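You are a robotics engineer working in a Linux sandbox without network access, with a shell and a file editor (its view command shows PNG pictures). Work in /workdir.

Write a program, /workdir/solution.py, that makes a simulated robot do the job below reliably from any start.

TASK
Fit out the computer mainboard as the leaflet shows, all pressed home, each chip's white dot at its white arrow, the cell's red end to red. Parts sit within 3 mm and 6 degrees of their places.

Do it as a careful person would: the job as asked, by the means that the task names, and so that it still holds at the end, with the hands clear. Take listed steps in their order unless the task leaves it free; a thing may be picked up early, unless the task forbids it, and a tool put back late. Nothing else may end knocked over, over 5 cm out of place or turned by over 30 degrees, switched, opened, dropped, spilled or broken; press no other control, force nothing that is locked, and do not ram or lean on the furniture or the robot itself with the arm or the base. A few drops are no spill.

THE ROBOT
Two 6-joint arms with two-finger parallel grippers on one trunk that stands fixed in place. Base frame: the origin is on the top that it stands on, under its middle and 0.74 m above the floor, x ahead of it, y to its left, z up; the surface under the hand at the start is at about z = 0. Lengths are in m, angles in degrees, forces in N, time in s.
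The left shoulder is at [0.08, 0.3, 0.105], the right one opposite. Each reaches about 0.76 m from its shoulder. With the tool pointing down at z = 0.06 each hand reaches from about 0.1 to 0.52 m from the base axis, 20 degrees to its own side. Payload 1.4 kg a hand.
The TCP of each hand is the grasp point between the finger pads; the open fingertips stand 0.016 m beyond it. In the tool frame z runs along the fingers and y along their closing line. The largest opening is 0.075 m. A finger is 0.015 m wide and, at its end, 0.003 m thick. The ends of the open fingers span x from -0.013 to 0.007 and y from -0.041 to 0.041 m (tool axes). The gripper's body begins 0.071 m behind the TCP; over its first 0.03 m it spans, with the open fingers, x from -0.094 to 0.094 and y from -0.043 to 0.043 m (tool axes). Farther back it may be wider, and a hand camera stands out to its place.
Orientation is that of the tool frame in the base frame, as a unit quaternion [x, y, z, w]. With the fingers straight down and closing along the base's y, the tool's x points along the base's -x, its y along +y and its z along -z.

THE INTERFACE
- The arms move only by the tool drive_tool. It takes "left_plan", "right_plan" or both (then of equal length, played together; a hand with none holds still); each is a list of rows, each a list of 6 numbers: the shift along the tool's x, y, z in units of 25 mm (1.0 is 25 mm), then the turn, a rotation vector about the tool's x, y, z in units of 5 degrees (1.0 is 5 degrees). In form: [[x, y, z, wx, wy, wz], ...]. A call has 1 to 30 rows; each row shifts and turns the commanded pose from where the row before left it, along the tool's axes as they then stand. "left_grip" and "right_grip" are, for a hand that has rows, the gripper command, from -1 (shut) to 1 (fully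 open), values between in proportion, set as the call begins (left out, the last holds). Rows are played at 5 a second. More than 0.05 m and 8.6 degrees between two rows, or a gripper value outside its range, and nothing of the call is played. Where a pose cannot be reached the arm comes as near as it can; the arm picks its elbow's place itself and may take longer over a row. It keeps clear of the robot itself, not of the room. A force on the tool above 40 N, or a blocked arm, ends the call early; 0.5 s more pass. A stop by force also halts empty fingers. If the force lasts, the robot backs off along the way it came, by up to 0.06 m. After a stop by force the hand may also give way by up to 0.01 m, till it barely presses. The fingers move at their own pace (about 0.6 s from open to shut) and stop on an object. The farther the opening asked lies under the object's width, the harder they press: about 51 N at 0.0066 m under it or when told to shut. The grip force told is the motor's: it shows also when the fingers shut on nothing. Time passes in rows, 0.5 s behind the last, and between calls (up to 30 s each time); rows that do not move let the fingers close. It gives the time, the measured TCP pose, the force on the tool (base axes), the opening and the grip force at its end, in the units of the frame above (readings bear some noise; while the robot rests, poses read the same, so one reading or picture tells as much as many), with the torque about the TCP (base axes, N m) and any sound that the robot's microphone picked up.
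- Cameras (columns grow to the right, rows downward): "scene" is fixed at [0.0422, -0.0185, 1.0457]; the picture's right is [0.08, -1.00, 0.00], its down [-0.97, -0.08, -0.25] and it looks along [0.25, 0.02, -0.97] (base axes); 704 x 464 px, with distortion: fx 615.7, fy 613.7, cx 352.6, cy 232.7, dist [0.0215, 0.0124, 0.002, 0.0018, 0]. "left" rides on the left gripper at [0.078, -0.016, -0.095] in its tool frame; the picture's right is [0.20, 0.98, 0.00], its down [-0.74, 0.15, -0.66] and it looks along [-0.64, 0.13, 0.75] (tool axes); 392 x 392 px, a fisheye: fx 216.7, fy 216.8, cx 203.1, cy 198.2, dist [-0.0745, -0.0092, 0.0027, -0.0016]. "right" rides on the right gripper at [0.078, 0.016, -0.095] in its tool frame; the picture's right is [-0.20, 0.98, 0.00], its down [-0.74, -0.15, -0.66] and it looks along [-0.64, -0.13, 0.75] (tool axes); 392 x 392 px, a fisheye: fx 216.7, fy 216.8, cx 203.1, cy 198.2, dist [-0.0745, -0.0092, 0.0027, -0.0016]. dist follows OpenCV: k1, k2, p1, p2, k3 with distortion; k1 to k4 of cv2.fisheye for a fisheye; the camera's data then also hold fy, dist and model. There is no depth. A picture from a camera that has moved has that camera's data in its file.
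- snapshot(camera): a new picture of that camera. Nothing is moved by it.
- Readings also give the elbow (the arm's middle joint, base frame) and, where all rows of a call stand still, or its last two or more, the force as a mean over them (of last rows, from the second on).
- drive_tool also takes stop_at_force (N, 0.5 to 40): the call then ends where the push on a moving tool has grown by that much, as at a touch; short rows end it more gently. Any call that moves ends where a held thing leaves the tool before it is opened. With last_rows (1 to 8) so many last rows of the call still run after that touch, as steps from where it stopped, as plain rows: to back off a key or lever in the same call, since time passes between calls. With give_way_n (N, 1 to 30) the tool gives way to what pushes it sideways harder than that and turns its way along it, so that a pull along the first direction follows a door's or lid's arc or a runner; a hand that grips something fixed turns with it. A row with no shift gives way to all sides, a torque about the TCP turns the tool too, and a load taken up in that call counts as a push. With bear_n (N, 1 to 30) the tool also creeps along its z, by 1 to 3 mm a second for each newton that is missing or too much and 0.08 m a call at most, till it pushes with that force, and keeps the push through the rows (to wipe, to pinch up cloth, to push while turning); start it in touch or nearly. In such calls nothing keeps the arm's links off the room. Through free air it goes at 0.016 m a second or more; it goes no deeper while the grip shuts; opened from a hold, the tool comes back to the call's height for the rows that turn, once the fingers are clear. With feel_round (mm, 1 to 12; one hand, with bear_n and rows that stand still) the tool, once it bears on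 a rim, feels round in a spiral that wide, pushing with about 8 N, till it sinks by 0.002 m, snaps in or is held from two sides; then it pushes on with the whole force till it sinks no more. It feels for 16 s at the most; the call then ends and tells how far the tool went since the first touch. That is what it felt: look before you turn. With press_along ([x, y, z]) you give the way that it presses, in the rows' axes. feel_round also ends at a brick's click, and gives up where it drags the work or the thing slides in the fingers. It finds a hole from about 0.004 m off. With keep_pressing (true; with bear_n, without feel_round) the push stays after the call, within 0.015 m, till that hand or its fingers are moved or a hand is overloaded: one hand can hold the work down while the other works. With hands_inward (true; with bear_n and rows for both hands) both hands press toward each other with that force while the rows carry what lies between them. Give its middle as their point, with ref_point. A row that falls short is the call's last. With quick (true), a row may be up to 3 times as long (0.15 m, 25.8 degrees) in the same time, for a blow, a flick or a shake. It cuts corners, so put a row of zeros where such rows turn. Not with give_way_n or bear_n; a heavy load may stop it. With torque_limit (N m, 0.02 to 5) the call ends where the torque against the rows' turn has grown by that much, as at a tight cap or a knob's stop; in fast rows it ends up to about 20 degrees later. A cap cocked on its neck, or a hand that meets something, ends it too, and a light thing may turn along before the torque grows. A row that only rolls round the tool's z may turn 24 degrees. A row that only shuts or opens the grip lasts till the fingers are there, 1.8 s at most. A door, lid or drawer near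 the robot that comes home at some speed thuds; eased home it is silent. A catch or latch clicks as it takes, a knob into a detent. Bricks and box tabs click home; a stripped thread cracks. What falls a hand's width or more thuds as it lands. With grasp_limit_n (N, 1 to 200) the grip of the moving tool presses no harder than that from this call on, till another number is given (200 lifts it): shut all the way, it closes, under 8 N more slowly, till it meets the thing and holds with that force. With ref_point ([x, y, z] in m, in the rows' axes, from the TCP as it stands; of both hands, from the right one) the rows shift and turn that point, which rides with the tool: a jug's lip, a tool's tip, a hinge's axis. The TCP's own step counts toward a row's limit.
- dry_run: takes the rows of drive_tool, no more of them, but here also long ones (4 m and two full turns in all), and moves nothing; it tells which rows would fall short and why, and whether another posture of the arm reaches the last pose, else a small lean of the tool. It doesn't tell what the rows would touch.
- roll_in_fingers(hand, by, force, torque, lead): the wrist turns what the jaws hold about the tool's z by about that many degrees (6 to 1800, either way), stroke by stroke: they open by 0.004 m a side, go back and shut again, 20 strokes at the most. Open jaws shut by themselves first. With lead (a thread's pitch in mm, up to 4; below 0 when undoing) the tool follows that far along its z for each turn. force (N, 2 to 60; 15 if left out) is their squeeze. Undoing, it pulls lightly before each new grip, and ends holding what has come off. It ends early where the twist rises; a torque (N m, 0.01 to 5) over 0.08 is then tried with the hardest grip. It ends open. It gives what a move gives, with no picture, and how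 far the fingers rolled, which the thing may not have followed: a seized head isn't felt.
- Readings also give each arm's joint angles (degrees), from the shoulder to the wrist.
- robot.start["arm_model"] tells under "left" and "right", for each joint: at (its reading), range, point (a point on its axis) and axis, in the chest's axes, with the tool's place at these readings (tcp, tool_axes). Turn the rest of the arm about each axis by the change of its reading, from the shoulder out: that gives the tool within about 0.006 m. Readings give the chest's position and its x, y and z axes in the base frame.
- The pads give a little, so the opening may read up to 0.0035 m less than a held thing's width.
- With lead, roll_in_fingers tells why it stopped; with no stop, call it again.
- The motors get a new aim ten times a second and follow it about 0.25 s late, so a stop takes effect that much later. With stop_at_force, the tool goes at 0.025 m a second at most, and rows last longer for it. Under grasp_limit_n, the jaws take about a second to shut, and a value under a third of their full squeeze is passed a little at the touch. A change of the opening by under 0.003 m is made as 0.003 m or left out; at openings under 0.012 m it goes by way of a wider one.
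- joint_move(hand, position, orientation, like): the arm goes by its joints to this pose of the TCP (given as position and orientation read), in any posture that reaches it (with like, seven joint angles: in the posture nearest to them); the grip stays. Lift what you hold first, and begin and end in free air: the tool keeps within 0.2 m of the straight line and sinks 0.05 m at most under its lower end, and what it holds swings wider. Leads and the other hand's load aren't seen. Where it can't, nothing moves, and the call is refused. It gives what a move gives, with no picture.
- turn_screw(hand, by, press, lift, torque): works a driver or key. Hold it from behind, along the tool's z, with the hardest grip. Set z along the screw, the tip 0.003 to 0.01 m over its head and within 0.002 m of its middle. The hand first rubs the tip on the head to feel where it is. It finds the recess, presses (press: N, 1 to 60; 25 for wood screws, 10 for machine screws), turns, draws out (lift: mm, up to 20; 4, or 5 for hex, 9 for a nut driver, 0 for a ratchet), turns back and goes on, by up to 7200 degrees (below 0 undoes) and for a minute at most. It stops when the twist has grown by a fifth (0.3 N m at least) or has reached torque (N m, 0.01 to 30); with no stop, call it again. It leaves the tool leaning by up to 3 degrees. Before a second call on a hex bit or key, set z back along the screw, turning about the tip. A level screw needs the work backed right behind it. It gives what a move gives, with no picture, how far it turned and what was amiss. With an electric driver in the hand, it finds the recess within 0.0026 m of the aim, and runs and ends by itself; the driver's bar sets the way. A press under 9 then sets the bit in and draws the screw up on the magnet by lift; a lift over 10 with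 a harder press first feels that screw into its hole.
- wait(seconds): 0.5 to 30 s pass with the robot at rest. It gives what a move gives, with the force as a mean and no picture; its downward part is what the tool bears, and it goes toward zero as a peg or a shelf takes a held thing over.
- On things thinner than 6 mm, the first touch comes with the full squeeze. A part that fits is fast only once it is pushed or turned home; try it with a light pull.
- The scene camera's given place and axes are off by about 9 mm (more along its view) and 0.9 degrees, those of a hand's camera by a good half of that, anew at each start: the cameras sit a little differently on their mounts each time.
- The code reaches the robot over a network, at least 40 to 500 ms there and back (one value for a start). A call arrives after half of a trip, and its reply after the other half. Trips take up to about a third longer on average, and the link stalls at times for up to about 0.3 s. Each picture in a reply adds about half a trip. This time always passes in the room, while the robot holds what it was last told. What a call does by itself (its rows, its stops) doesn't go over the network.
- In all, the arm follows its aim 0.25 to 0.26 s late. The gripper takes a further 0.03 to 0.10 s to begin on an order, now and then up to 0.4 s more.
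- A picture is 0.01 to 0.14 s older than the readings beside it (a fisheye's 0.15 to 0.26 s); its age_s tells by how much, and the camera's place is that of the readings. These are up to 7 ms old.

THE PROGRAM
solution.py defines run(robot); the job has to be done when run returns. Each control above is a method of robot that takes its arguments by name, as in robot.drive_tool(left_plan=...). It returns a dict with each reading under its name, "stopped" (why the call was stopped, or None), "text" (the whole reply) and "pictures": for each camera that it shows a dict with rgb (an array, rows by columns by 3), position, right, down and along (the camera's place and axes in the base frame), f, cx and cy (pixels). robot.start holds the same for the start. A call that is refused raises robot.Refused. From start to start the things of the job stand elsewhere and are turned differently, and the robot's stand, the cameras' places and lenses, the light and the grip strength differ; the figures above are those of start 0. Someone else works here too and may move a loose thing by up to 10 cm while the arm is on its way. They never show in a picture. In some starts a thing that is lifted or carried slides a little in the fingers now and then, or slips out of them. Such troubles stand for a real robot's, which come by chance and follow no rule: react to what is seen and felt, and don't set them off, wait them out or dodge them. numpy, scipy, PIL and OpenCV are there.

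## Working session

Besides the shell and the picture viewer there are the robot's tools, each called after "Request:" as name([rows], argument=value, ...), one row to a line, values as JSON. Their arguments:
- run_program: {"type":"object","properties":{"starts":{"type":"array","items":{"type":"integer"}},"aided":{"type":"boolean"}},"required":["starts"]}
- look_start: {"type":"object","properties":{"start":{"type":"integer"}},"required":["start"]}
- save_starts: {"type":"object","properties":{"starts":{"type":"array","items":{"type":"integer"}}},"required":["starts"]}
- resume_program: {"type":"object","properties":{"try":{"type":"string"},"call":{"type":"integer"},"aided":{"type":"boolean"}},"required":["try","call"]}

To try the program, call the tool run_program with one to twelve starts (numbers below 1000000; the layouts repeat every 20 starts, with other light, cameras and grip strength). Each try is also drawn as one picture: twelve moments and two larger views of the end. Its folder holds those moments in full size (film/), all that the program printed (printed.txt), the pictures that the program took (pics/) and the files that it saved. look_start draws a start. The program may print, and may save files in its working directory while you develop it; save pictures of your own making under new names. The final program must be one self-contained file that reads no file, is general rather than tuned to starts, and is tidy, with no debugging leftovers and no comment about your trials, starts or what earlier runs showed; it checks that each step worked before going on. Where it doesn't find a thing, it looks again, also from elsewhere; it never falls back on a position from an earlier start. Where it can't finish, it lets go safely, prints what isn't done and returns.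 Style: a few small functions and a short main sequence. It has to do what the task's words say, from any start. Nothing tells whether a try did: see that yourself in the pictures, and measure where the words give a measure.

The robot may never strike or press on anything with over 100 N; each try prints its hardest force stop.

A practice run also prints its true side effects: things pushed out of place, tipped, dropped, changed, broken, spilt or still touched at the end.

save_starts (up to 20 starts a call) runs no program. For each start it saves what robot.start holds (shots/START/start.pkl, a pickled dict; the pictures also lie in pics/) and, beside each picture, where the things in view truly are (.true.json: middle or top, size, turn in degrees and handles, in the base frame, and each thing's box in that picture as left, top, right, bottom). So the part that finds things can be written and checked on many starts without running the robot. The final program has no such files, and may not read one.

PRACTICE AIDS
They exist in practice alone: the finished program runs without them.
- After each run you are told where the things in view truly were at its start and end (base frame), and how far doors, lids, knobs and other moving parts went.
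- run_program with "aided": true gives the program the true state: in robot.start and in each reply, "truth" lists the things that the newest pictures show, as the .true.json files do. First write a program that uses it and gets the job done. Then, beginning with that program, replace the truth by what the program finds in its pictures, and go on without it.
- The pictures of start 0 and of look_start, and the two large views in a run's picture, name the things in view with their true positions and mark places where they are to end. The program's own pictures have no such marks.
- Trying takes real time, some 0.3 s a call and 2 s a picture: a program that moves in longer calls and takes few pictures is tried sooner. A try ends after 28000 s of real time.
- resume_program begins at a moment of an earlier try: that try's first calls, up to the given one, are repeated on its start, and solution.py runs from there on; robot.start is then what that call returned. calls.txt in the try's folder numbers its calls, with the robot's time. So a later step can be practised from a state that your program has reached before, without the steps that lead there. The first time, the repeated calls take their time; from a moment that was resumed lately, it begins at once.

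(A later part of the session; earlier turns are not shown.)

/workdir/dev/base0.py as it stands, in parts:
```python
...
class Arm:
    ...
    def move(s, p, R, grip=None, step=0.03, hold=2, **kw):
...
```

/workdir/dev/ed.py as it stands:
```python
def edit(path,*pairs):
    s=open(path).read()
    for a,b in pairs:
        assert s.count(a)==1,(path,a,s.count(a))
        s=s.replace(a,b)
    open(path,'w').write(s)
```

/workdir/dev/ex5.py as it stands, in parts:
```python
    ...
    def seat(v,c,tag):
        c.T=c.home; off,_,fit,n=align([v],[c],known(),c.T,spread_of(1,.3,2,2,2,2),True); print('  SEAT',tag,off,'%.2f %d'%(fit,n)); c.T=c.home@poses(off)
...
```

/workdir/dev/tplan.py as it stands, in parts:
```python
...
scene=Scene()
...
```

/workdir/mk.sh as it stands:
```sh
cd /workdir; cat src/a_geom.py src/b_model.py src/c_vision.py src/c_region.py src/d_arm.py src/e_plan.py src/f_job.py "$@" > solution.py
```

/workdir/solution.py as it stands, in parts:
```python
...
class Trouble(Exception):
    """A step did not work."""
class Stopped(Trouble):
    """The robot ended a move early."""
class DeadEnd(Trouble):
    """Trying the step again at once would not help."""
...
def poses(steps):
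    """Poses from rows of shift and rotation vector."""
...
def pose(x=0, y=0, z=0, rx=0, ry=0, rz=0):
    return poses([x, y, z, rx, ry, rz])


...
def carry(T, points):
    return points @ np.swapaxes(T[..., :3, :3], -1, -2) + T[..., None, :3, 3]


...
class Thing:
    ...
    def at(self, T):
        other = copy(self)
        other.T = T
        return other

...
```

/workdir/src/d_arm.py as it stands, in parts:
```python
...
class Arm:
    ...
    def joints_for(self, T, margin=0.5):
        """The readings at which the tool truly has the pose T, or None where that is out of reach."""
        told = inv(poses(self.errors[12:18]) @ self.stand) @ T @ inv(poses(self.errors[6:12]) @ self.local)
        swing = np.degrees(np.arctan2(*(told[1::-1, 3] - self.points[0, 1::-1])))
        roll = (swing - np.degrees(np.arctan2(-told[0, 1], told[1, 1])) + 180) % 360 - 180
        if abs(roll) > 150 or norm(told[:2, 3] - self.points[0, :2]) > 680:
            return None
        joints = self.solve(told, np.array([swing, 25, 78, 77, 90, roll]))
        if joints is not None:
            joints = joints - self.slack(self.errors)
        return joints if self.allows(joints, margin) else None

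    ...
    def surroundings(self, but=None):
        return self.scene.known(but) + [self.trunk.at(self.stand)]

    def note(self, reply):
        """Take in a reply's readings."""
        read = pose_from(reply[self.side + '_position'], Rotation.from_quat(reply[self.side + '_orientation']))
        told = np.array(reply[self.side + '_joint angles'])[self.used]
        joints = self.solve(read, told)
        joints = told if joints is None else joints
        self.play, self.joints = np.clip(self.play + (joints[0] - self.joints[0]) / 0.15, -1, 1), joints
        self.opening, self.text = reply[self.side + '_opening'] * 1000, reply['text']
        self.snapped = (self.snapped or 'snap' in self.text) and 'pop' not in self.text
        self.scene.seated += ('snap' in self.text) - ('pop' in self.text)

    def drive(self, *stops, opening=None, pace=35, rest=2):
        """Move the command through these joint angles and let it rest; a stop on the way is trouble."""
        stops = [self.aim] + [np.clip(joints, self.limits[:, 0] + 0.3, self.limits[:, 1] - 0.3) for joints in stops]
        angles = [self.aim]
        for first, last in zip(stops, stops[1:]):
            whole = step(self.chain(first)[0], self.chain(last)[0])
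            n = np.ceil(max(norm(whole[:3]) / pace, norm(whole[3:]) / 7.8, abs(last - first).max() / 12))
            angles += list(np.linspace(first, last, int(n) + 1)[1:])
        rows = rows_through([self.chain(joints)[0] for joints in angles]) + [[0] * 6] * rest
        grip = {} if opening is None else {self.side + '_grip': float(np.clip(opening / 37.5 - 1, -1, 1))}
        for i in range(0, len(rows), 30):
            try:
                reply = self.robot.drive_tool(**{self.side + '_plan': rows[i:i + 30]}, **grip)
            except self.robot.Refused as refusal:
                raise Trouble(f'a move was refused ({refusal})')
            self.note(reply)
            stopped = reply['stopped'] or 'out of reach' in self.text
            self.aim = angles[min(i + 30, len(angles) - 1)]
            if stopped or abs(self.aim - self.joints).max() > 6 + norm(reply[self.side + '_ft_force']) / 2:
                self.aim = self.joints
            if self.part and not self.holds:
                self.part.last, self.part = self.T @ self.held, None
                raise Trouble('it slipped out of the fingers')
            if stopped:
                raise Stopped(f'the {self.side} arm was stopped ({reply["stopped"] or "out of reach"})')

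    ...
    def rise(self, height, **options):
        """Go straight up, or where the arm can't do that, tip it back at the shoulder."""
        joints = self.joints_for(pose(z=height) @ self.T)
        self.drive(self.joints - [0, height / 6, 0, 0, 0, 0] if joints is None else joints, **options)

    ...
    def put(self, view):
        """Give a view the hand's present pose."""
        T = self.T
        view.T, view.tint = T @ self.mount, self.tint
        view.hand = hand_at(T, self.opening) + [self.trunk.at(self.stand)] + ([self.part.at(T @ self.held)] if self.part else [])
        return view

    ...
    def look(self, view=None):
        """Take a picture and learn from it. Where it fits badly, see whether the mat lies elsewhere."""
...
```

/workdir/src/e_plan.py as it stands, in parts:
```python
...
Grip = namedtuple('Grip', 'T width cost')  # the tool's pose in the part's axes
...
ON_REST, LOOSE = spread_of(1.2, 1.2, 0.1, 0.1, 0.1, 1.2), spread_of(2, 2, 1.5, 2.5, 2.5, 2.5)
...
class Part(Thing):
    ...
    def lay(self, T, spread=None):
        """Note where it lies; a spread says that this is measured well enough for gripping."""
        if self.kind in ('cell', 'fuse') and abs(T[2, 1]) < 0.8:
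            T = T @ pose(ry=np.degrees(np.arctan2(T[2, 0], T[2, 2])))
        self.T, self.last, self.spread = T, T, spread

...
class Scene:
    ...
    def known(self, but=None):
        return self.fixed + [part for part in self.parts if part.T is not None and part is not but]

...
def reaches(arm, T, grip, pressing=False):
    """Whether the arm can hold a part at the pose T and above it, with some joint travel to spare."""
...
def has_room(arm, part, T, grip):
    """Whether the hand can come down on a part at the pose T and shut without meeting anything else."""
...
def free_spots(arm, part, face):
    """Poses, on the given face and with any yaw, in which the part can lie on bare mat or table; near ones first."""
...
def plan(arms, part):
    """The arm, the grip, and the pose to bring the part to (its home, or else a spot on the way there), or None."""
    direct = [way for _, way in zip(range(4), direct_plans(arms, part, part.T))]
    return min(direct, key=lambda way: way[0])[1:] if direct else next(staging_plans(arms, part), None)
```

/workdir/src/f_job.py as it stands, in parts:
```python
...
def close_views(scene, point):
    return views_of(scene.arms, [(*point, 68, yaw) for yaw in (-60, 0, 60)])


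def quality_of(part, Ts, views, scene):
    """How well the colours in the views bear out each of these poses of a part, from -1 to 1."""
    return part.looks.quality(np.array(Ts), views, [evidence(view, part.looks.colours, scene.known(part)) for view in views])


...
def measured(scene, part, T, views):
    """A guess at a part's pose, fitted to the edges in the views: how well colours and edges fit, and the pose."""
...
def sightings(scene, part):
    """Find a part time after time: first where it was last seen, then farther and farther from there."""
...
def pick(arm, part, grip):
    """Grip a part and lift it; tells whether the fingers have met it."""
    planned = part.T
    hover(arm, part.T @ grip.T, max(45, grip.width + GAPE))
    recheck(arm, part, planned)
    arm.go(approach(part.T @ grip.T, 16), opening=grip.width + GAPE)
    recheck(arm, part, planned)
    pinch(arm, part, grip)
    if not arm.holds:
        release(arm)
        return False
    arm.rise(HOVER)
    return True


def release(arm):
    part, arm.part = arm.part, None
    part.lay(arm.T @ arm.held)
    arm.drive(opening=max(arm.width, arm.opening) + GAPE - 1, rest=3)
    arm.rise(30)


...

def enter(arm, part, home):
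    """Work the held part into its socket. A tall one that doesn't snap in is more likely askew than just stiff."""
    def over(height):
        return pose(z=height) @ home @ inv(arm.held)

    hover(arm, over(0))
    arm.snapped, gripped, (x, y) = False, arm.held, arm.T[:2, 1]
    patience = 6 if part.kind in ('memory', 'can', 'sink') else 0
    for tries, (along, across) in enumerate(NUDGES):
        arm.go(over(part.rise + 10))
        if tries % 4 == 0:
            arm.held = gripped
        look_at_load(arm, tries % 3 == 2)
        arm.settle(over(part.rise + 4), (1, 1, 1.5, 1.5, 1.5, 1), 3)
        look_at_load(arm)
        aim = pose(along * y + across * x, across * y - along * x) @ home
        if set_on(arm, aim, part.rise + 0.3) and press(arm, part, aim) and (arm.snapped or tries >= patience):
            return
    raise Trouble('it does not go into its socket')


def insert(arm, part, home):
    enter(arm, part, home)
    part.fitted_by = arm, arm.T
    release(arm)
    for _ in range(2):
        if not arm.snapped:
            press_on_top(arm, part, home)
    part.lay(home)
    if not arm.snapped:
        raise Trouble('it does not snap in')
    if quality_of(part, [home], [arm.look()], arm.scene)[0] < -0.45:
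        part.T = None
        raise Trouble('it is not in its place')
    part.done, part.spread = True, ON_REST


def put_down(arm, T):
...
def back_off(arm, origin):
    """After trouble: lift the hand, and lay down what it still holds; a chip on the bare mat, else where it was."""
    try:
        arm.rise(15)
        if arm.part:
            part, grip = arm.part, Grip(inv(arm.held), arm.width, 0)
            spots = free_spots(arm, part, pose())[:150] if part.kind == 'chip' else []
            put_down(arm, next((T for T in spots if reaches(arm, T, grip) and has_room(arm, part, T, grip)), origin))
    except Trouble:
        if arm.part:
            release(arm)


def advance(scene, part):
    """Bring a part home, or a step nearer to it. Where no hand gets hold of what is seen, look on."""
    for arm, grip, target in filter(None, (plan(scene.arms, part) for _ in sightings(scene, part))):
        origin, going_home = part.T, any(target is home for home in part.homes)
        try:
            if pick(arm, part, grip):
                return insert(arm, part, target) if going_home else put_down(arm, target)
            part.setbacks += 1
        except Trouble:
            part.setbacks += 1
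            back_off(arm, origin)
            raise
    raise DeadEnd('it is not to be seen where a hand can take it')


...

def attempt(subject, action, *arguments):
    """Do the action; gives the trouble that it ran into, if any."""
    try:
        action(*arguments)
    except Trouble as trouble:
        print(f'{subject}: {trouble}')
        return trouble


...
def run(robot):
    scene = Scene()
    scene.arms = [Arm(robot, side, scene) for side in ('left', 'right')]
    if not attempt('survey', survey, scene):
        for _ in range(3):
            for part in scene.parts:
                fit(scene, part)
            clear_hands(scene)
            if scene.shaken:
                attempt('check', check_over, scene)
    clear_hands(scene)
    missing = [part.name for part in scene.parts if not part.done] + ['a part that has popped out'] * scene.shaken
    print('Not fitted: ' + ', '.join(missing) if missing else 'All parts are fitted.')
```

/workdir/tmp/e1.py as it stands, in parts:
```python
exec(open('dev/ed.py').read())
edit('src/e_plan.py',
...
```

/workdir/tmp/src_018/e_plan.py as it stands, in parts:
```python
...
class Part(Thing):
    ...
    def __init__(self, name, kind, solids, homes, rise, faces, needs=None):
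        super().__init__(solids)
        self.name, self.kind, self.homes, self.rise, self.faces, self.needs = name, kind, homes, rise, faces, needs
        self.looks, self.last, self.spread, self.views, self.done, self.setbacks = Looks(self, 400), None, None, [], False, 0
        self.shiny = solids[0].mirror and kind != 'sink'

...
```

```bash
cd /workdir && cat src/e_plan.py; cat dev/wrap.py; cat dev/knock.py | tail -40
```

```text
# ---------------------------------------------------------------- parts, and how to take hold of them

# A pair of faces to pinch: their middle, the tool's yaw (0: closing along y), the width, and how far beyond
# that middle the fingertips go at best and at least.
Faces = namedtuple('Faces', 'middle yaw width deepest shallowest')
Grip = namedtuple('Grip', 'T width cost')  # the tool's pose in the part's axes
HALF_TURN, HOVER, GAPE, DICE = pose(rz=180), 35, 10, np.random.default_rng(0)
ON_REST, LOOSE = spread_of(1.2, 1.2, 0.1, 0.1, 0.1, 1.2), spread_of(2, 2, 1.5, 2.5, 2.5, 2.5)
# how the mat's rests and racks hold a part of each kind
RESTS = {'chip': [pose(x, y, 28.8) for x, y in ((30, 232.3), (-40, 320.3), (-110, 320.3), (-40, 232.3),
                                                (30, 320.3), (100, 232.3), (100, 320.3), (-110, 232.3))],
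         'memory': [pose(-0.4 - 39.08 * i, -255.7, 14, ry=-8) @ pose(z=21) for i in range(4)],
         'fuse': [pose(118.3, -320.9, 27.3)], 'cell': [pose(114.7, -235.5, 26.9)]}


class Part(Thing):
    """A thing to be fitted at one of its homes, from where it is clear of its socket `rise` mm higher up."""

    def __init__(self, name, kind, solids, homes, rise, faces, needs=None):
        super().__init__(solids)
        self.name, self.kind, self.homes, self.rise, self.faces, self.needs = name, kind, homes, rise, faces, needs
        self.looks, self.last, self.spread, self.views, self.done, self.setbacks = Looks(self, 400), None, None, [], False, 0
        self.shiny, self.fitted_by = solids[0].mirror and kind != 'sink', None

    def lay(self, T, spread=None):
        """Note where it lies; a spread says that this is measured well enough for gripping."""
        if self.kind in ('cell', 'fuse') and abs(T[2, 1]) < 0.8:
            T = T @ pose(ry=np.degrees(np.arctan2(T[2, 0], T[2, 2])))
        self.T, self.last, self.spread = T, T, spread

    def away(self, T):
        """How far its corners are, at most, from where they would be at the pose T."""
        return norm(carry(self.T, self.corners) - carry(T, self.corners), axis=1).max()

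    @property
    def pivot(self):
        return pose(*carry(self.last, self.middle[None])[0])


class Scene:
    """All that is known to be on the table."""

    def __init__(self):
        self.fixed = [Thing(shape, pose()) for shape in (board_shape(), bench_shape(), room_shape(), stand_shape(55))]
        self.arms, self.seated = [], 0  # seated: snaps heard, less pops
        self.parts = [Part(name, 'chip', chip_shape(length, width, *paint), [pose(x, y, 37)], 4.2,
                           [Faces((0, 0, -2), 90, 2 * width + 2.2, 1.9, -0.5), Faces((0, 0, -2), 0, 2 * length, 1.9, -0.5)])
                      for name, (x, y, length, width, *paint) in CHIPS.items()]
        self.parts += [Part(f'memory module {i + 1}', 'memory', memory_shape(), [pose(x, -95, 49)], 5.6,
                            [Faces((-1.25, 0, -7), 90, 3.8, 3, -1)]) for i, x in enumerate(MEMORY_SLOTS)]
        fuse, sink = pose(-50, -23, 37.8), pose(48, 30, 51)
        self.parts += [
            Part('fuse', 'fuse', fuse_shape(), [fuse, fuse @ HALF_TURN], 3.5, [Faces((0, 0, 0), 90, 5.4, 3, 1.2)]),
            Part('cell', 'cell', cell_shape(), [pose(52.1, -68.1, 38.2)], 9.2,
                 [Faces((0, 0, 0), 0, 24, -2.3, -4.5), Faces((0, 0, 0), 90, 14.6, 3, 1.4)]),
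            Part('modulator', 'can', modulator_shape(), [pose(54.1, -119.25, 51.8)], 5,
                 [Faces((-5, 0, -9.5), 0, 43.4, 3, -3), Faces((0, 6, -9.5), 90, 27.5, 3, -3)]),
            Part('heat sink', 'sink', sink_shape(), [sink, sink @ HALF_TURN], 4.5,
                 [Faces((0, 0, -7), 90, 19.2, 3, -2), Faces((0, 0, -14), 0, 57, 3, 0), Faces((0, 0, -4.5), 0, 51.8, 3, -3)],
                 needs=self.parts[1])]

    def known(self, but=None):
        return self.fixed + [part for part in self.parts if part.T is not None and part is not but]

    @property
    def shaken(self):
        """Whether a part that counts as fitted has been heard to pop out again."""
        return self.seated < sum(part.done for part in self.parts)

    def landmarks(self):
        return self.fixed + [part for part in self.parts if part.T is not None and part.spread is not None and not part.shiny]


def slant(T):
    """How far a tool's pose is from pointing straight down."""
    return np.degrees(np.arccos(np.clip(-T[2, 2], -1, 1)))


def grips_on(part, T):
    """The grips from above on a part at the pose T, each as a row from deep to shallow; setbacks shuffle their costs."""
    for (rank, faces), flip, lean in product(enumerate(part.faces), (0, 180), range(-176, 184, 4)):
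        G = pose(*faces.middle) @ upright(0, 0, 0, faces.yaw + flip, lean)
        if slant(T @ G) < 50:
            cost = 12 * rank + 0.5 * slant(T @ G) + DICE.normal() * 5 * max(part.setbacks - 1, 0)
            yield [Grip(G @ pose(z=depth - TIP), faces.width, cost + 3 * (faces.deepest - depth))
                   for depth in np.arange(faces.deepest, faces.shallowest - 0.1, -0.4)]


def reaches(arm, T, grip, pressing=False):
    """Whether the arm can hold a part at the pose T and above it, with some joint travel to spare."""
    joints = arm.joints_for(T @ grip.T, 3)
    if joints is None or joints[2] < arm.STRETCHED:
        return False
    if pressing and not arm.allows(joints + arm.push(joints, inv(grip.T)[:3, 3], 25), 0.5):
        return False
    return arm.joints_for(pose(z=20) @ T @ grip.T, 1.5) is not None


def has_room(arm, part, T, grip):
    """Whether the hand can come down on a part at the pose T and shut without meeting anything else."""
    things, H = arm.surroundings(part), T @ grip.T
    way = np.array([approach(H, by) for by in (0, 10, 22)])
    return (hand_room(arm, way[:1], grip.width, things, most=6.0)[0] > 0.8
            and hand_room(arm, way[:1], grip.width + 4, [part.at(T)], most=6.0)[0] > 0
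            and hand_room(arm, way, grip.width + GAPE, things, most=6.0).min() > 0.8)


def folds_clear(arm, H):
    """Whether the arm keeps clear of the robot's body with the tool at the pose H and above it."""
    postures = (arm.joints_for(approach(H, by)) for by in (0, HOVER))
    return all(joints is None or arm.folds_clear(joints) for joints in postures)


def approach(H, by):
    """The tool's pose H drawn back upward, in the plane of the finger pads."""
    up = H[2, :3] * [1, 0, 1]
    return H @ pose(*by * up / norm(up))


def deepest_grip(arm, part, row, places):
    grip = next((grip for grip in row if all(has_room(arm, part, T, grip) for T in places)), None)
    return grip if grip and all(folds_clear(arm, T @ grip.T) for T in places) else None


def direct_plans(arms, part, T):
    """The ways to take a part from the pose T straight home, as arm, grip and home; the better ones first."""
    options = [(row[0].cost + slant(home @ row[0].T), row, home) for row in grips_on(part, T) for home in part.homes
               if slant(home @ row[0].T) < 41]
    for (cost, row, home), arm in product(sorted(options, key=lambda option: option[0]), arms):
        if reaches(arm, home, row[0], True) and reaches(arm, T, row[0]):
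            grip = deepest_grip(arm, part, row, (T, home))
            if grip:
                yield cost + grip.cost - row[0].cost, arm, grip, home


def topple(T):
    """0 for a part that is upright, 1 on its side, 2 upside down."""
    return int(T[2, 2] < 0.6) + int(T[2, 2] < -0.6)


def takings(arms, part, T):
    """The arms and rows of grips by which a part can be taken from the pose T."""
    for row, arm in product(sorted(grips_on(part, T), key=lambda row: row[0].cost), arms):
        if reaches(arm, T, row[0]) and has_room(arm, part, T, row[-1]):
            yield arm, row


def leads_on(arms, part, T):
    """Whether a part at the pose T can go straight home or, if it lies toppled, be turned up further."""
    if topple(T):
        return any(slant(part.homes[0] @ row[0].T) < 90 * topple(T) - 28 for _, row in takings(arms, part, T))
    return any(direct_plans(arms, part, T))


def free_spots(arm, part, face):
    """Poses, on the given face and with any yaw, in which the part can lie on bare mat or table; near ones first."""
    lying_so, n = face @ pose(*-part.middle), 2000
    corners = carry(lying_so, part.corners)
    footprint = np.array(list(product(np.linspace(-1, 1, 9), np.linspace(-1, 1, 9), [0]))) * (abs(corners).max(0) + 11)
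    spots = poses(np.c_[DICE.uniform((-215, -380), (125, 380), (n, 2)), np.zeros((n, 3)), DICE.uniform(-180, 180, n)])
    heights = skyline(arm.surroundings(part))(carry(spots, footprint))
    spots[:, 2, 3] = heights.max(1) - corners[:, 2].min()
    from_feet = np.min([norm(spots[:, :2, 3] - other.foot, axis=1) for other in arm.scene.arms], 0)
    spots = spots[(np.ptp(heights, axis=1) < 0.5) & (heights.max(1) < MAT_TOP + 1) & (from_feet > 225)]
    return spots[np.argsort(norm(spots[:, :2, 3] - part.last[:2, 3] / 2, axis=1) - 6 * spots[:, 2, 3])] @ lying_so


def tipped(part, spot, grip, by):
    """The part's pose over a spot, tipped about the closing line so that the tool leans less."""
    axis = pose(*part.middle - grip.T[:3, 3]) @ grip.T
    T = min((spot @ about(axis, [0, 0, 0, 0, way * by, 0]) for way in (-1, 1)), key=lambda T: slant(T @ grip.T))
    return pose(z=carry(spot, part.corners)[:, 2].min() - carry(T, part.corners)[:, 2].min()) @ T


def staging_plans(arms, part):
    """Ways to set a part down so that the job can go on from there: arm, grip and pose."""
    rows, now = list(takings(arms, part, part.T)), topple(part.T)
    onward = [(face, by) for by in (0, 12, 24) for face in FACES if topple(face) < max(now, 1)]
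    for (face, by), (arm, row) in product(onward + [(face, 0) for face in FACES if 0 < topple(face) == now], rows):
        if slant(tipped(part, face, row[0], by) @ row[0].T) < 42:
            spots = [(spot, tipped(part, spot, row[0], by)) for spot in free_spots(arm, part, face)[:80]]
            for spot, T in [(spot, T) for spot, T in spots if reaches(arm, T, row[0])][:12]:
                grip = deepest_grip(arm, part, row, (part.T, T))
                if grip and leads_on(arms, part, spot):
                    yield arm, grip, T


def plan(arms, part):
    """The arm, the grip, and the pose to bring the part to (its home, or else a spot on the way there), or None."""
    direct = [way for _, way in zip(range(4), direct_plans(arms, part, part.T))]
    return min(direct, key=lambda way: way[0])[1:] if direct else next(staging_plans(arms, part), None)




# ======== development logging
import pickle, time, traceback
np.set_printoptions(precision=2, suppress=True, linewidth=200)
LOG, VIEWS, EVENTS, STATE = [], [], [], dict(tag='', truth={}, t=0)
CAP = 1500
_F = open('trace.txt', 'w')
def say(*a):
    print('[%d %.0fs]' % (len(LOG), STATE['t']), *a, file=_F, flush=True)
class Rec:
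    def __init__(s, robot): s.robot = robot; s.start = robot.start; s.Refused = robot.Refused
    def __getattr__(s, name):
        def call(**kw):
            if len(LOG) - STATE.get('dry', 0) > CAP: raise RuntimeError('call cap')
            r = getattr(s.robot, name)(**kw); LOG.append((name, kw, {k: v for k, v in r.items() if k != 'pictures'})); STATE['t'] = r.get('time', STATE['t'])
            x = extra_text(r); STATE['dry'] = STATE.get('dry', 0) + (name == 'dry_run')
            if x and name == 'drive_tool': say('   TEXT', x[:200])
            return r
        return call
def extra_text(r):
    return ' | '.join(l for l in r['text'].split('\n') if l and not l.startswith(('time', 'left_', 'right_', 'chest', 'left joints', 'right joints', 'stops so far')))
def hook(owner, name):
    def deco(f):
        g = globals() if owner is None else None
        old = g[name] if g else getattr(owner, name)
        new = lambda *a, **k: f(old, *a, **k)
        if g: g[name] = new
        else: setattr(owner, name, new)
    return deco
def brief(T): return '(%.1f %.1f %.1f yaw %.0f tilt %.0f)' % (*T[:3, 3], np.degrees(np.arctan2(-T[0, 1], T[1, 1])), np.degrees(np.arccos(min(1, abs(T[2, 2])))) if T[2, 2] < -0.5 and 0 else np.degrees(np.arccos(np.clip(T[2, 2], -1, 1))))
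def world_miss(A, B): return (step(A, B).reshape(2, 3) @ A[:3, :3].T).ravel()
@hook(Arm, 'look')
def _(old, arm, view=None):
    T, st, t = arm.T, arm.stand, time.process_time(); v = old(arm, view)
    say('  look %d %s' % (len(VIEWS), arm.side[0]), arm.T[:3, 3].round(), 'corr', world_miss(T, arm.T).round(1), 'fit %.2f' % v.fit, 'RESTAND' + brief(arm.stand @ inv(st)) if arm.stand is not st else '', 'cpu %.1f' % (time.process_time() - t))
    VIEWS.append(dict(T=v.T, tool=arm.T, open=arm.opening, fit=v.fit, count=0, tag=STATE['tag'], f=v.focal, c=v.centre, bend=v.bend, tint=v.tint, side=arm.side, call=len(LOG), stand=arm.stand,
                      parts={p.name: p.T for p in arm.scene.parts}, load=(arm.part.name, arm.held) if arm.part else None, joints=arm.joints))
    return v
@hook(Arm, 'settle')
def _(old, arm, T, within, tries):
    n = len(LOG); r = old(arm, T, within, tries); say('  settle n=%d' % (len(LOG) - n), world_miss(T, arm.T)); return r
@hook(Arm, 'fit_fingers')
def _(old, arm, *a):
    m = arm.mount; r = old(arm, *a); say('fingers', r, (arm.mount @ inv(m))[:3, 3], STATE['al'][-1]); return r
@hook(Arm, 'drive')
def _(old, arm, *a, **k):
    try: return old(arm, *a, **k)
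    finally:
        if STATE.get('press') is not None:
            r = LOG[-1][2]; say('   press', world_miss(STATE['press'], arm.T @ arm.held), 'F', np.array(r.get(arm.side + '_mean force', r[arm.side + '_ft_force'])).round(1), 'o %.1f' % arm.opening)
@hook(None, 'press')
def _(old, arm, part, home):
    STATE['press'] = min(part.homes, key=lambda h: abs(h - home).sum())
    try: return old(arm, part, home)
    finally: STATE['press'] = None
@hook(None, 'set_on')
def _(old, arm, home, *a):
    n = len(LOG); r = old(arm, home, *a); say('  set_on', r, 'n=%d' % (len(LOG) - n), world_miss(home, arm.T @ arm.held)); return r
@hook(None, 'measured')
def _(old, scene, part, T, views):
    r = old(scene, part, T, views); say('  measured q %.2f' % r[0], STATE['al'][-1], brief(r[2] @ pose(*part.middle))); return r
@hook(None, 'press_on_top')
def _(old, *a):
    say('TROUBLE top press'); print(STATE['tag'], 'top press', len(LOG)); old(*a)
@hook(None, 'look_at_load')
def _(old, arm, *a):
    h = arm.held; STATE['al'] = []; old(arm, *a); say('  in hand', step(pose(), pose(z=4 - TIP) @ arm.held @ inv(h) @ pose(z=TIP - 4)), STATE['al'][-3:], 'o %.1f' % arm.opening)
@hook(None, 'align')
def _(old, *a, **k):
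    r = old(*a, **k); STATE.setdefault('al', []).append('%.2f/%d' % r[2:]); return r
@hook(None, 'recheck')
def _(old, arm, part, planned):
    T = part.T
    try: old(arm, part, planned)
    finally: say('  recheck', world_miss(T, part.last), STATE['al'][-2:], 'q', STATE.get('q'))
@hook(None, 'quality_of')
def _(old, part, Ts, *a):
    r = STATE['q'] = old(part, Ts, *a)
    if len(Ts) > 1 or (part.spread is None and len(a[0]) == 1): say('  quality', part.name, r)
    return r
@hook(None, 'lying')
def _(old, part, *a):
    t = time.process_time(); r = old(part, *a); say('  lying', part.name, brief(r[0] @ pose(*part.middle)), 'q %.2f cpu %.1f' % (r[1], time.process_time() - t)); return r
@hook(None, 'inspect')
def _(old, scene, part, T):
    r = old(scene, part, T); say(' inspect', r, STATE['al'][-1], brief(part.T @ pose(*part.middle)) if r else ''); return r
@hook(None, 'dot_lead')
def _(old, chip, views):
    r = old(chip, views)
    if abs(r) < 30: say('  dot', chip.name, '%.1f' % r)
    return r
@hook(None, 'find_kit')
def _(old, *a):
    r = old(*a); say('  kit', brief(r[0]), '%.2f' % r[1]); return r
@hook(None, 'plan')
def _(old, arms, part):
    t = time.process_time(); r = old(arms, part)
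    if r is None: say('TROUBLE no plan', brief(part.T)); print(part.name, 'no plan', len(LOG)); return r
    arm, g, T = r
    say('PLAN', part.name, arm.side, 'from', brief(part.T), 'to', brief(T), 'w %.0f slant %.0f/%.0f yaw %.0f tip %.1f cpu %.1f' % (g.width, slant(part.T @ g.T), slant(T @ g.T), np.degrees(np.arctan2(-(T @ g.T)[0, 1], (T @ g.T)[1, 1])), (g.T @ [0, 0, TIP, 1])[2], time.process_time() - t)); return r
@hook(None, 'find_leaflet')
def _(old, scene, views):
    old(scene, views); say(' leaflet', STATE['al'][-1], brief(scene.fixed[-1].T))
@hook(None, 'pick')
def _(old, arm, part, grip):
    try:
        r = old(arm, part, grip)
        if not r: say('TROUBLE missed'); print(part.name, 'missed', len(LOG))
        return r
    finally: say(' picked o %.1f' % arm.opening)
@hook(Arm, 'travel')
def _(old, arm, goal, opening=None):
    drive, t = arm.drive, time.process_time()
    def spy(*stops, **k):
        zs = [arm.model(j, arm.errors)[2, 3] for j in (arm.joints, *stops)]
        say('  travel', 'load' if arm.part else 'bare', 'z %.0f %.0f %.0f' % (zs[0], max(zs), zs[-1]), 'lift %.0f' % (arm.unfolded(goal) - stops[-2])[1], 'cpu %.1f' % (time.process_time() - t))
        del arm.drive; drive(*stops, **k)
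    arm.drive = spy; old(arm, goal, opening)
@hook(None, 'check_over')
def _(old, scene):
    old(scene); print('check_over', len(LOG), [p.name for p in scene.parts if not p.done], 'shaken', scene.shaken)
@hook(None, 'attempt')
def _(old, subject, action, *a):
    STATE['tag'] = subject; say('=====', subject)
    def inner(*b):
        try: action(*b)
        except Trouble as e: say('TROUBLE', e); raise type(e)('%s [%d]' % (e, len(LOG)))
    return old(subject, inner, *a)
@hook(None, 'run')
def _(old, robot):
    try: old(Rec(robot))
    except Exception: print(traceback.format_exc()[-1500:])
    finally:
        print('calls', len(LOG), 'looks', len(VIEWS), 'time %.0f cpu %.0f' % (STATE['t'], time.process_time()), 'dry', STATE.get('dry', 0))
        pickle.dump((LOG, VIEWS), open('log.pkl', 'wb'))
    def spy(*stops, **k):
        zs = [arm.model(j, arm.errors)[2, 3] for j in (arm.joints, *stops)]
        say('  travel', 'load' if arm.part else 'bare', 'z %.0f %.0f %.0f' % (zs[0], max(zs), zs[-1]), 'lift %.0f' % (arm.unfolded(goal) - stops[-2])[1], 'cpu %.1f' % (time.process_time() - t))
        del arm.drive; drive(*stops, **k)
    arm.drive = spy; old(arm, goal, opening)
@hook(None, 'check_over')
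def _(old, scene):
    old(scene); print('check_over', len(LOG), [p.name for p in scene.parts if not p.done], 'shaken', scene.shaken)
@hook(None, 'attempt')
def _(old, subject, action, *a):
    STATE['tag'] = subject; say('=====', subject)
    def inner(*b):
        try: action(*b)
        except Trouble as e: say('TROUBLE', e); raise type(e)('%s [%d]' % (e, len(LOG)))
    return old(subject, inner, *a)
@hook(None, 'run')
def _(old, robot):
    try: old(Rec(robot))
    except Exception: print(traceback.format_exc()[-1500:])
    finally:
        print('calls', len(LOG), 'looks', len(VIEWS), 'time %.0f cpu %.0f' % (STATE['t'], time.process_time()), 'dry', STATE.get('dry', 0))
        pickle.dump((LOG, VIEWS), open('log.pkl', 'wb'))

@hook(None, 'clear_hands')
def _(old, scene):
    if not STATE.get('knocked') and all(p.done for p in scene.parts):
        STATE['knocked'] = True
        name, up, side = [('sound chip', 3, 0), ('cell', 14, 4), ('memory module 3', 4, 0), ('modulator', 9, 3), ('fuse', 4, 0), ('processor', 8, 3)][int(abs(scene.arms[0].zero).sum() * 100) % 6]
        part = next(p for p in scene.parts if p.name == name); home = part.T
        print('KNOCK', name, 'at', len(LOG)); say('KNOCK', name)
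        try:
            arm, grip, _ = plan(scene.arms, part); hover(arm, home @ grip.T, grip.width + GAPE); arm.look(); pinch(arm, part, grip); H = arm.T
            for h in range(2, 30, 2):
                arm.go(pose(z=h) @ H)
                if scene.shaken and (arm.T - H)[2, 3] > up - 1.5: break
            if side: arm.drive(arm.goal(pose(side, side) @ arm.T) + arm.aim - arm.joints)
            release(arm)
        except Exception as e: print('knock failed', e)
        part.lay(home, ON_REST); print('shaken', scene.shaken)
    old(scene)
```

```bash
cd /workdir && cp -r src tmp/src_019 && cat > tmp/e20.py <<'EOF'
exec(open('dev/ed.py').read())
edit('src/d_arm.py',
 ("""    @property
    def foot(self):
        return carry(self.stand, self.points)[0, :2]
""", """    @property
    def base(self):
        return poses(self.errors[12:18]) @ self.stand

    @property
    def foot(self):
        return carry(self.base, self.points)[0, :2]
"""),
 ("told = inv(poses(self.errors[12:18]) @ self.stand) @ T", "told = inv(self.base) @ T"),
 ("return self.scene.known(but) + [self.trunk.at(self.stand)]", "return self.scene.known(but) + [self.trunk.at(self.base)]"),
 ("+ [self.trunk.at(self.stand)] + ([self.part", "+ [self.trunk.at(self.base)] + ([self.part"),
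 ("""            stopped = reply['stopped'] or 'out of reach' in self.text
            self.aim = angles[min(i + 30, len(angles) - 1)]
            if stopped or abs""", """            self.aim = angles[min(i + 30, len(angles) - 1)]
            if reply['stopped'] or abs"""),
 ("""            if stopped:
                raise Stopped(f'the {self.side} arm was stopped ({reply["stopped"] or "out of reach"})')""",
  """            if reply['stopped']:
                raise Stopped(f'the {self.side} arm was stopped ({reply["stopped"]})')"""),
 ("""        self.opening, self.text = reply[self.side + '_opening'] * 1000, reply['text']
        self.snapped = (self.snapped or 'snap' in self.text) and 'pop' not in self.text
        self.scene.seated += ('snap' in self.text) - ('pop' in self.text)
""", """        self.opening, snap, pop = reply[self.side + '_opening'] * 1000, 'snap' in reply['text'], 'pop' in reply['text']
        self.snapped = (self.snapped or snap) and not pop
        self.scene.seated += snap - pop
"""))
edit('src/e_plan.py',
 ("self.shiny, self.fitted_by = solids[0].mirror and kind != 'sink', None", "self.shiny = solids[0].mirror and kind != 'sink'"),
 ("""    def away(self, T):""", """    def seat(self):
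        \"\"\"Note that it has snapped in.\"\"\"
        self.lay(min(self.homes, key=lambda home: abs(home - self.last).sum()), ON_REST)
        self.done = True

    def away(self, T):"""))
edit('src/f_job.py',
 ('''    """Grip a part and lift it; tells whether the fingers have met it."""''',
  '''    """Grip a part and lift it, unless the fingers miss it or press it into its socket; tells whether it is lifted."""'''),
 ("    if not arm.holds:\n        release(arm)", "    if arm.snapped or not arm.holds:\n        release(arm)"),
 ("arm.snapped, gripped, (x, y) = False, arm.held, arm.T[:2, 1]", "gripped, (x, y) = arm.held, arm.T[:2, 1]"),
 ("""    enter(arm, part, home)
    part.fitted_by = arm, arm.T
""", """    enter(arm, part, home)
"""),
 ("""    part.lay(home)
    if not arm.snapped:
        raise Trouble('it does not snap in')
    if quality_of(part, [home], [arm.look()], arm.scene)[0] < -0.45:
        part.T = None
        raise Trouble('it is not in its place')
    part.done, part.spread = True, ON_REST
""", """    if not arm.snapped:
        part.lay(home)
        raise Trouble('it does not snap in')
"""),
 ("""    try:
        arm.rise(15)
        if arm.part:
            part, grip = arm.part, Grip(inv(arm.held), arm.width, 0)
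            spots = free_spots(arm, part, pose())[:150] if part.kind == 'chip' else []
            put_down(arm, next((T for T in spots if reaches(arm, T, grip) and has_room(arm, part, T, grip)), origin))
    except Trouble:
        if arm.part:
            release(arm)
""", """    with suppress(Trouble):
        if not (arm.part and arm.snapped):
            arm.rise(15)
        if arm.part and not arm.snapped:
            part, grip = arm.part, Grip(inv(arm.held), arm.width, 0)
            spots = free_spots(arm, part, pose())[:150] if part.kind == 'chip' else []
            put_down(arm, next((T for T in spots if reaches(arm, T, grip) and has_room(arm, part, T, grip)), origin))
    if arm.part:
        release(arm)
"""))
s = open('src/f_job.py').read()
a, b = s.index('def advance(scene, part):'), s.index('def attempt(')
s = s[:a] + '''def move(arm, part, grip, target):
    """Take a part to the target; tells whether the fingers have met it."""
    origin, arm.snapped = part.T, False
    try:
        if not pick(arm, part, grip):
            part.setbacks += 1
            return arm.snapped
        if any(target is home for home in part.homes):
            insert(arm, part, target)
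        else:
            put_down(arm, target)
        return True
    except Trouble:
        part.setbacks += 1
        back_off(arm, origin)
        raise
    finally:
        if arm.snapped:
            part.seat()


def advance(scene, part):
    """Bring a part home, or a step nearer to it. Where no hand gets hold of what is seen, look on."""
    plans = filter(None, (plan(scene.arms, part) for _ in sightings(scene, part)))
    if not any(move(arm, part, grip, target) for arm, grip, target in plans):
        raise DeadEnd('it is not to be seen where a hand can take it')


def find_popped(scene):
    """Of the fitted parts in view, the one that matches its place worst, if badly so, is to be fitted anew."""
    covered, matches = [part.needs for part in scene.parts if part.done], {}
    for part in scene.parts:
        if part.done and part not in covered:
            home = part.T
            _, fit, T = measured(scene, part, home, close_views(scene, home[:3, 3]))
            matches[part] = fit - norm((T - home)[:3, 3]) / 20
            part.lay(home, ON_REST)
    worst = min(matches, key=matches.get)
    if matches[worst] < 0.45:
        worst.done, worst.spread = False, None


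''' + s[b:]
s = s.replace("attempt('check', check_over, scene)", "attempt('check', find_popped, scene)")
s = s.replace("""    missing = [part.name for part in scene.parts if not part.done] + ['a part that has popped out'] * scene.shaken
""", """    missing = [part.name for part in scene.parts if not part.done] + (['a part that has popped out'] if scene.shaken else [])
""")
open('src/f_job.py', 'w').write(s)
for f in ('dev/wrap.py', 'dev/knock.py'):
    t = open(f).read().replace('check_over', 'find_popped'); open(f, 'w').write(t)
EOF
python tmp/e20.py && grep -n "\.text" src/*.py dev/wrap.py dev/fake.py | head; sh mk.sh dev/wrap.py; python -c "import ast;ast.parse(open('solution.py').read())"; sed -n '/def trunk_shape/,/^$/p' src/b_model.py
```

```text
def trunk_shape(other_side):
    """The camera's pole, the arms' feet and the other arm at rest, in the robot's base frame."""
    y = 300 * other_side
    return ([disc(0, 0, (0, 900), 55, VAGUE, 0), box((0, 510), around(y, 65), (170, 420), VAGUE, 0),
             box((290, 510), around(y, 65), (85, 170), VAGUE, 0)]
            + [disc(60, s * 300, (0, 145), 46, VAGUE, 0) for s in (-1, 1)]
            + [box((10, 110), (s * 160, s * 385), (0, 6), VAGUE, 0) for s in (-1, 1)])
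```

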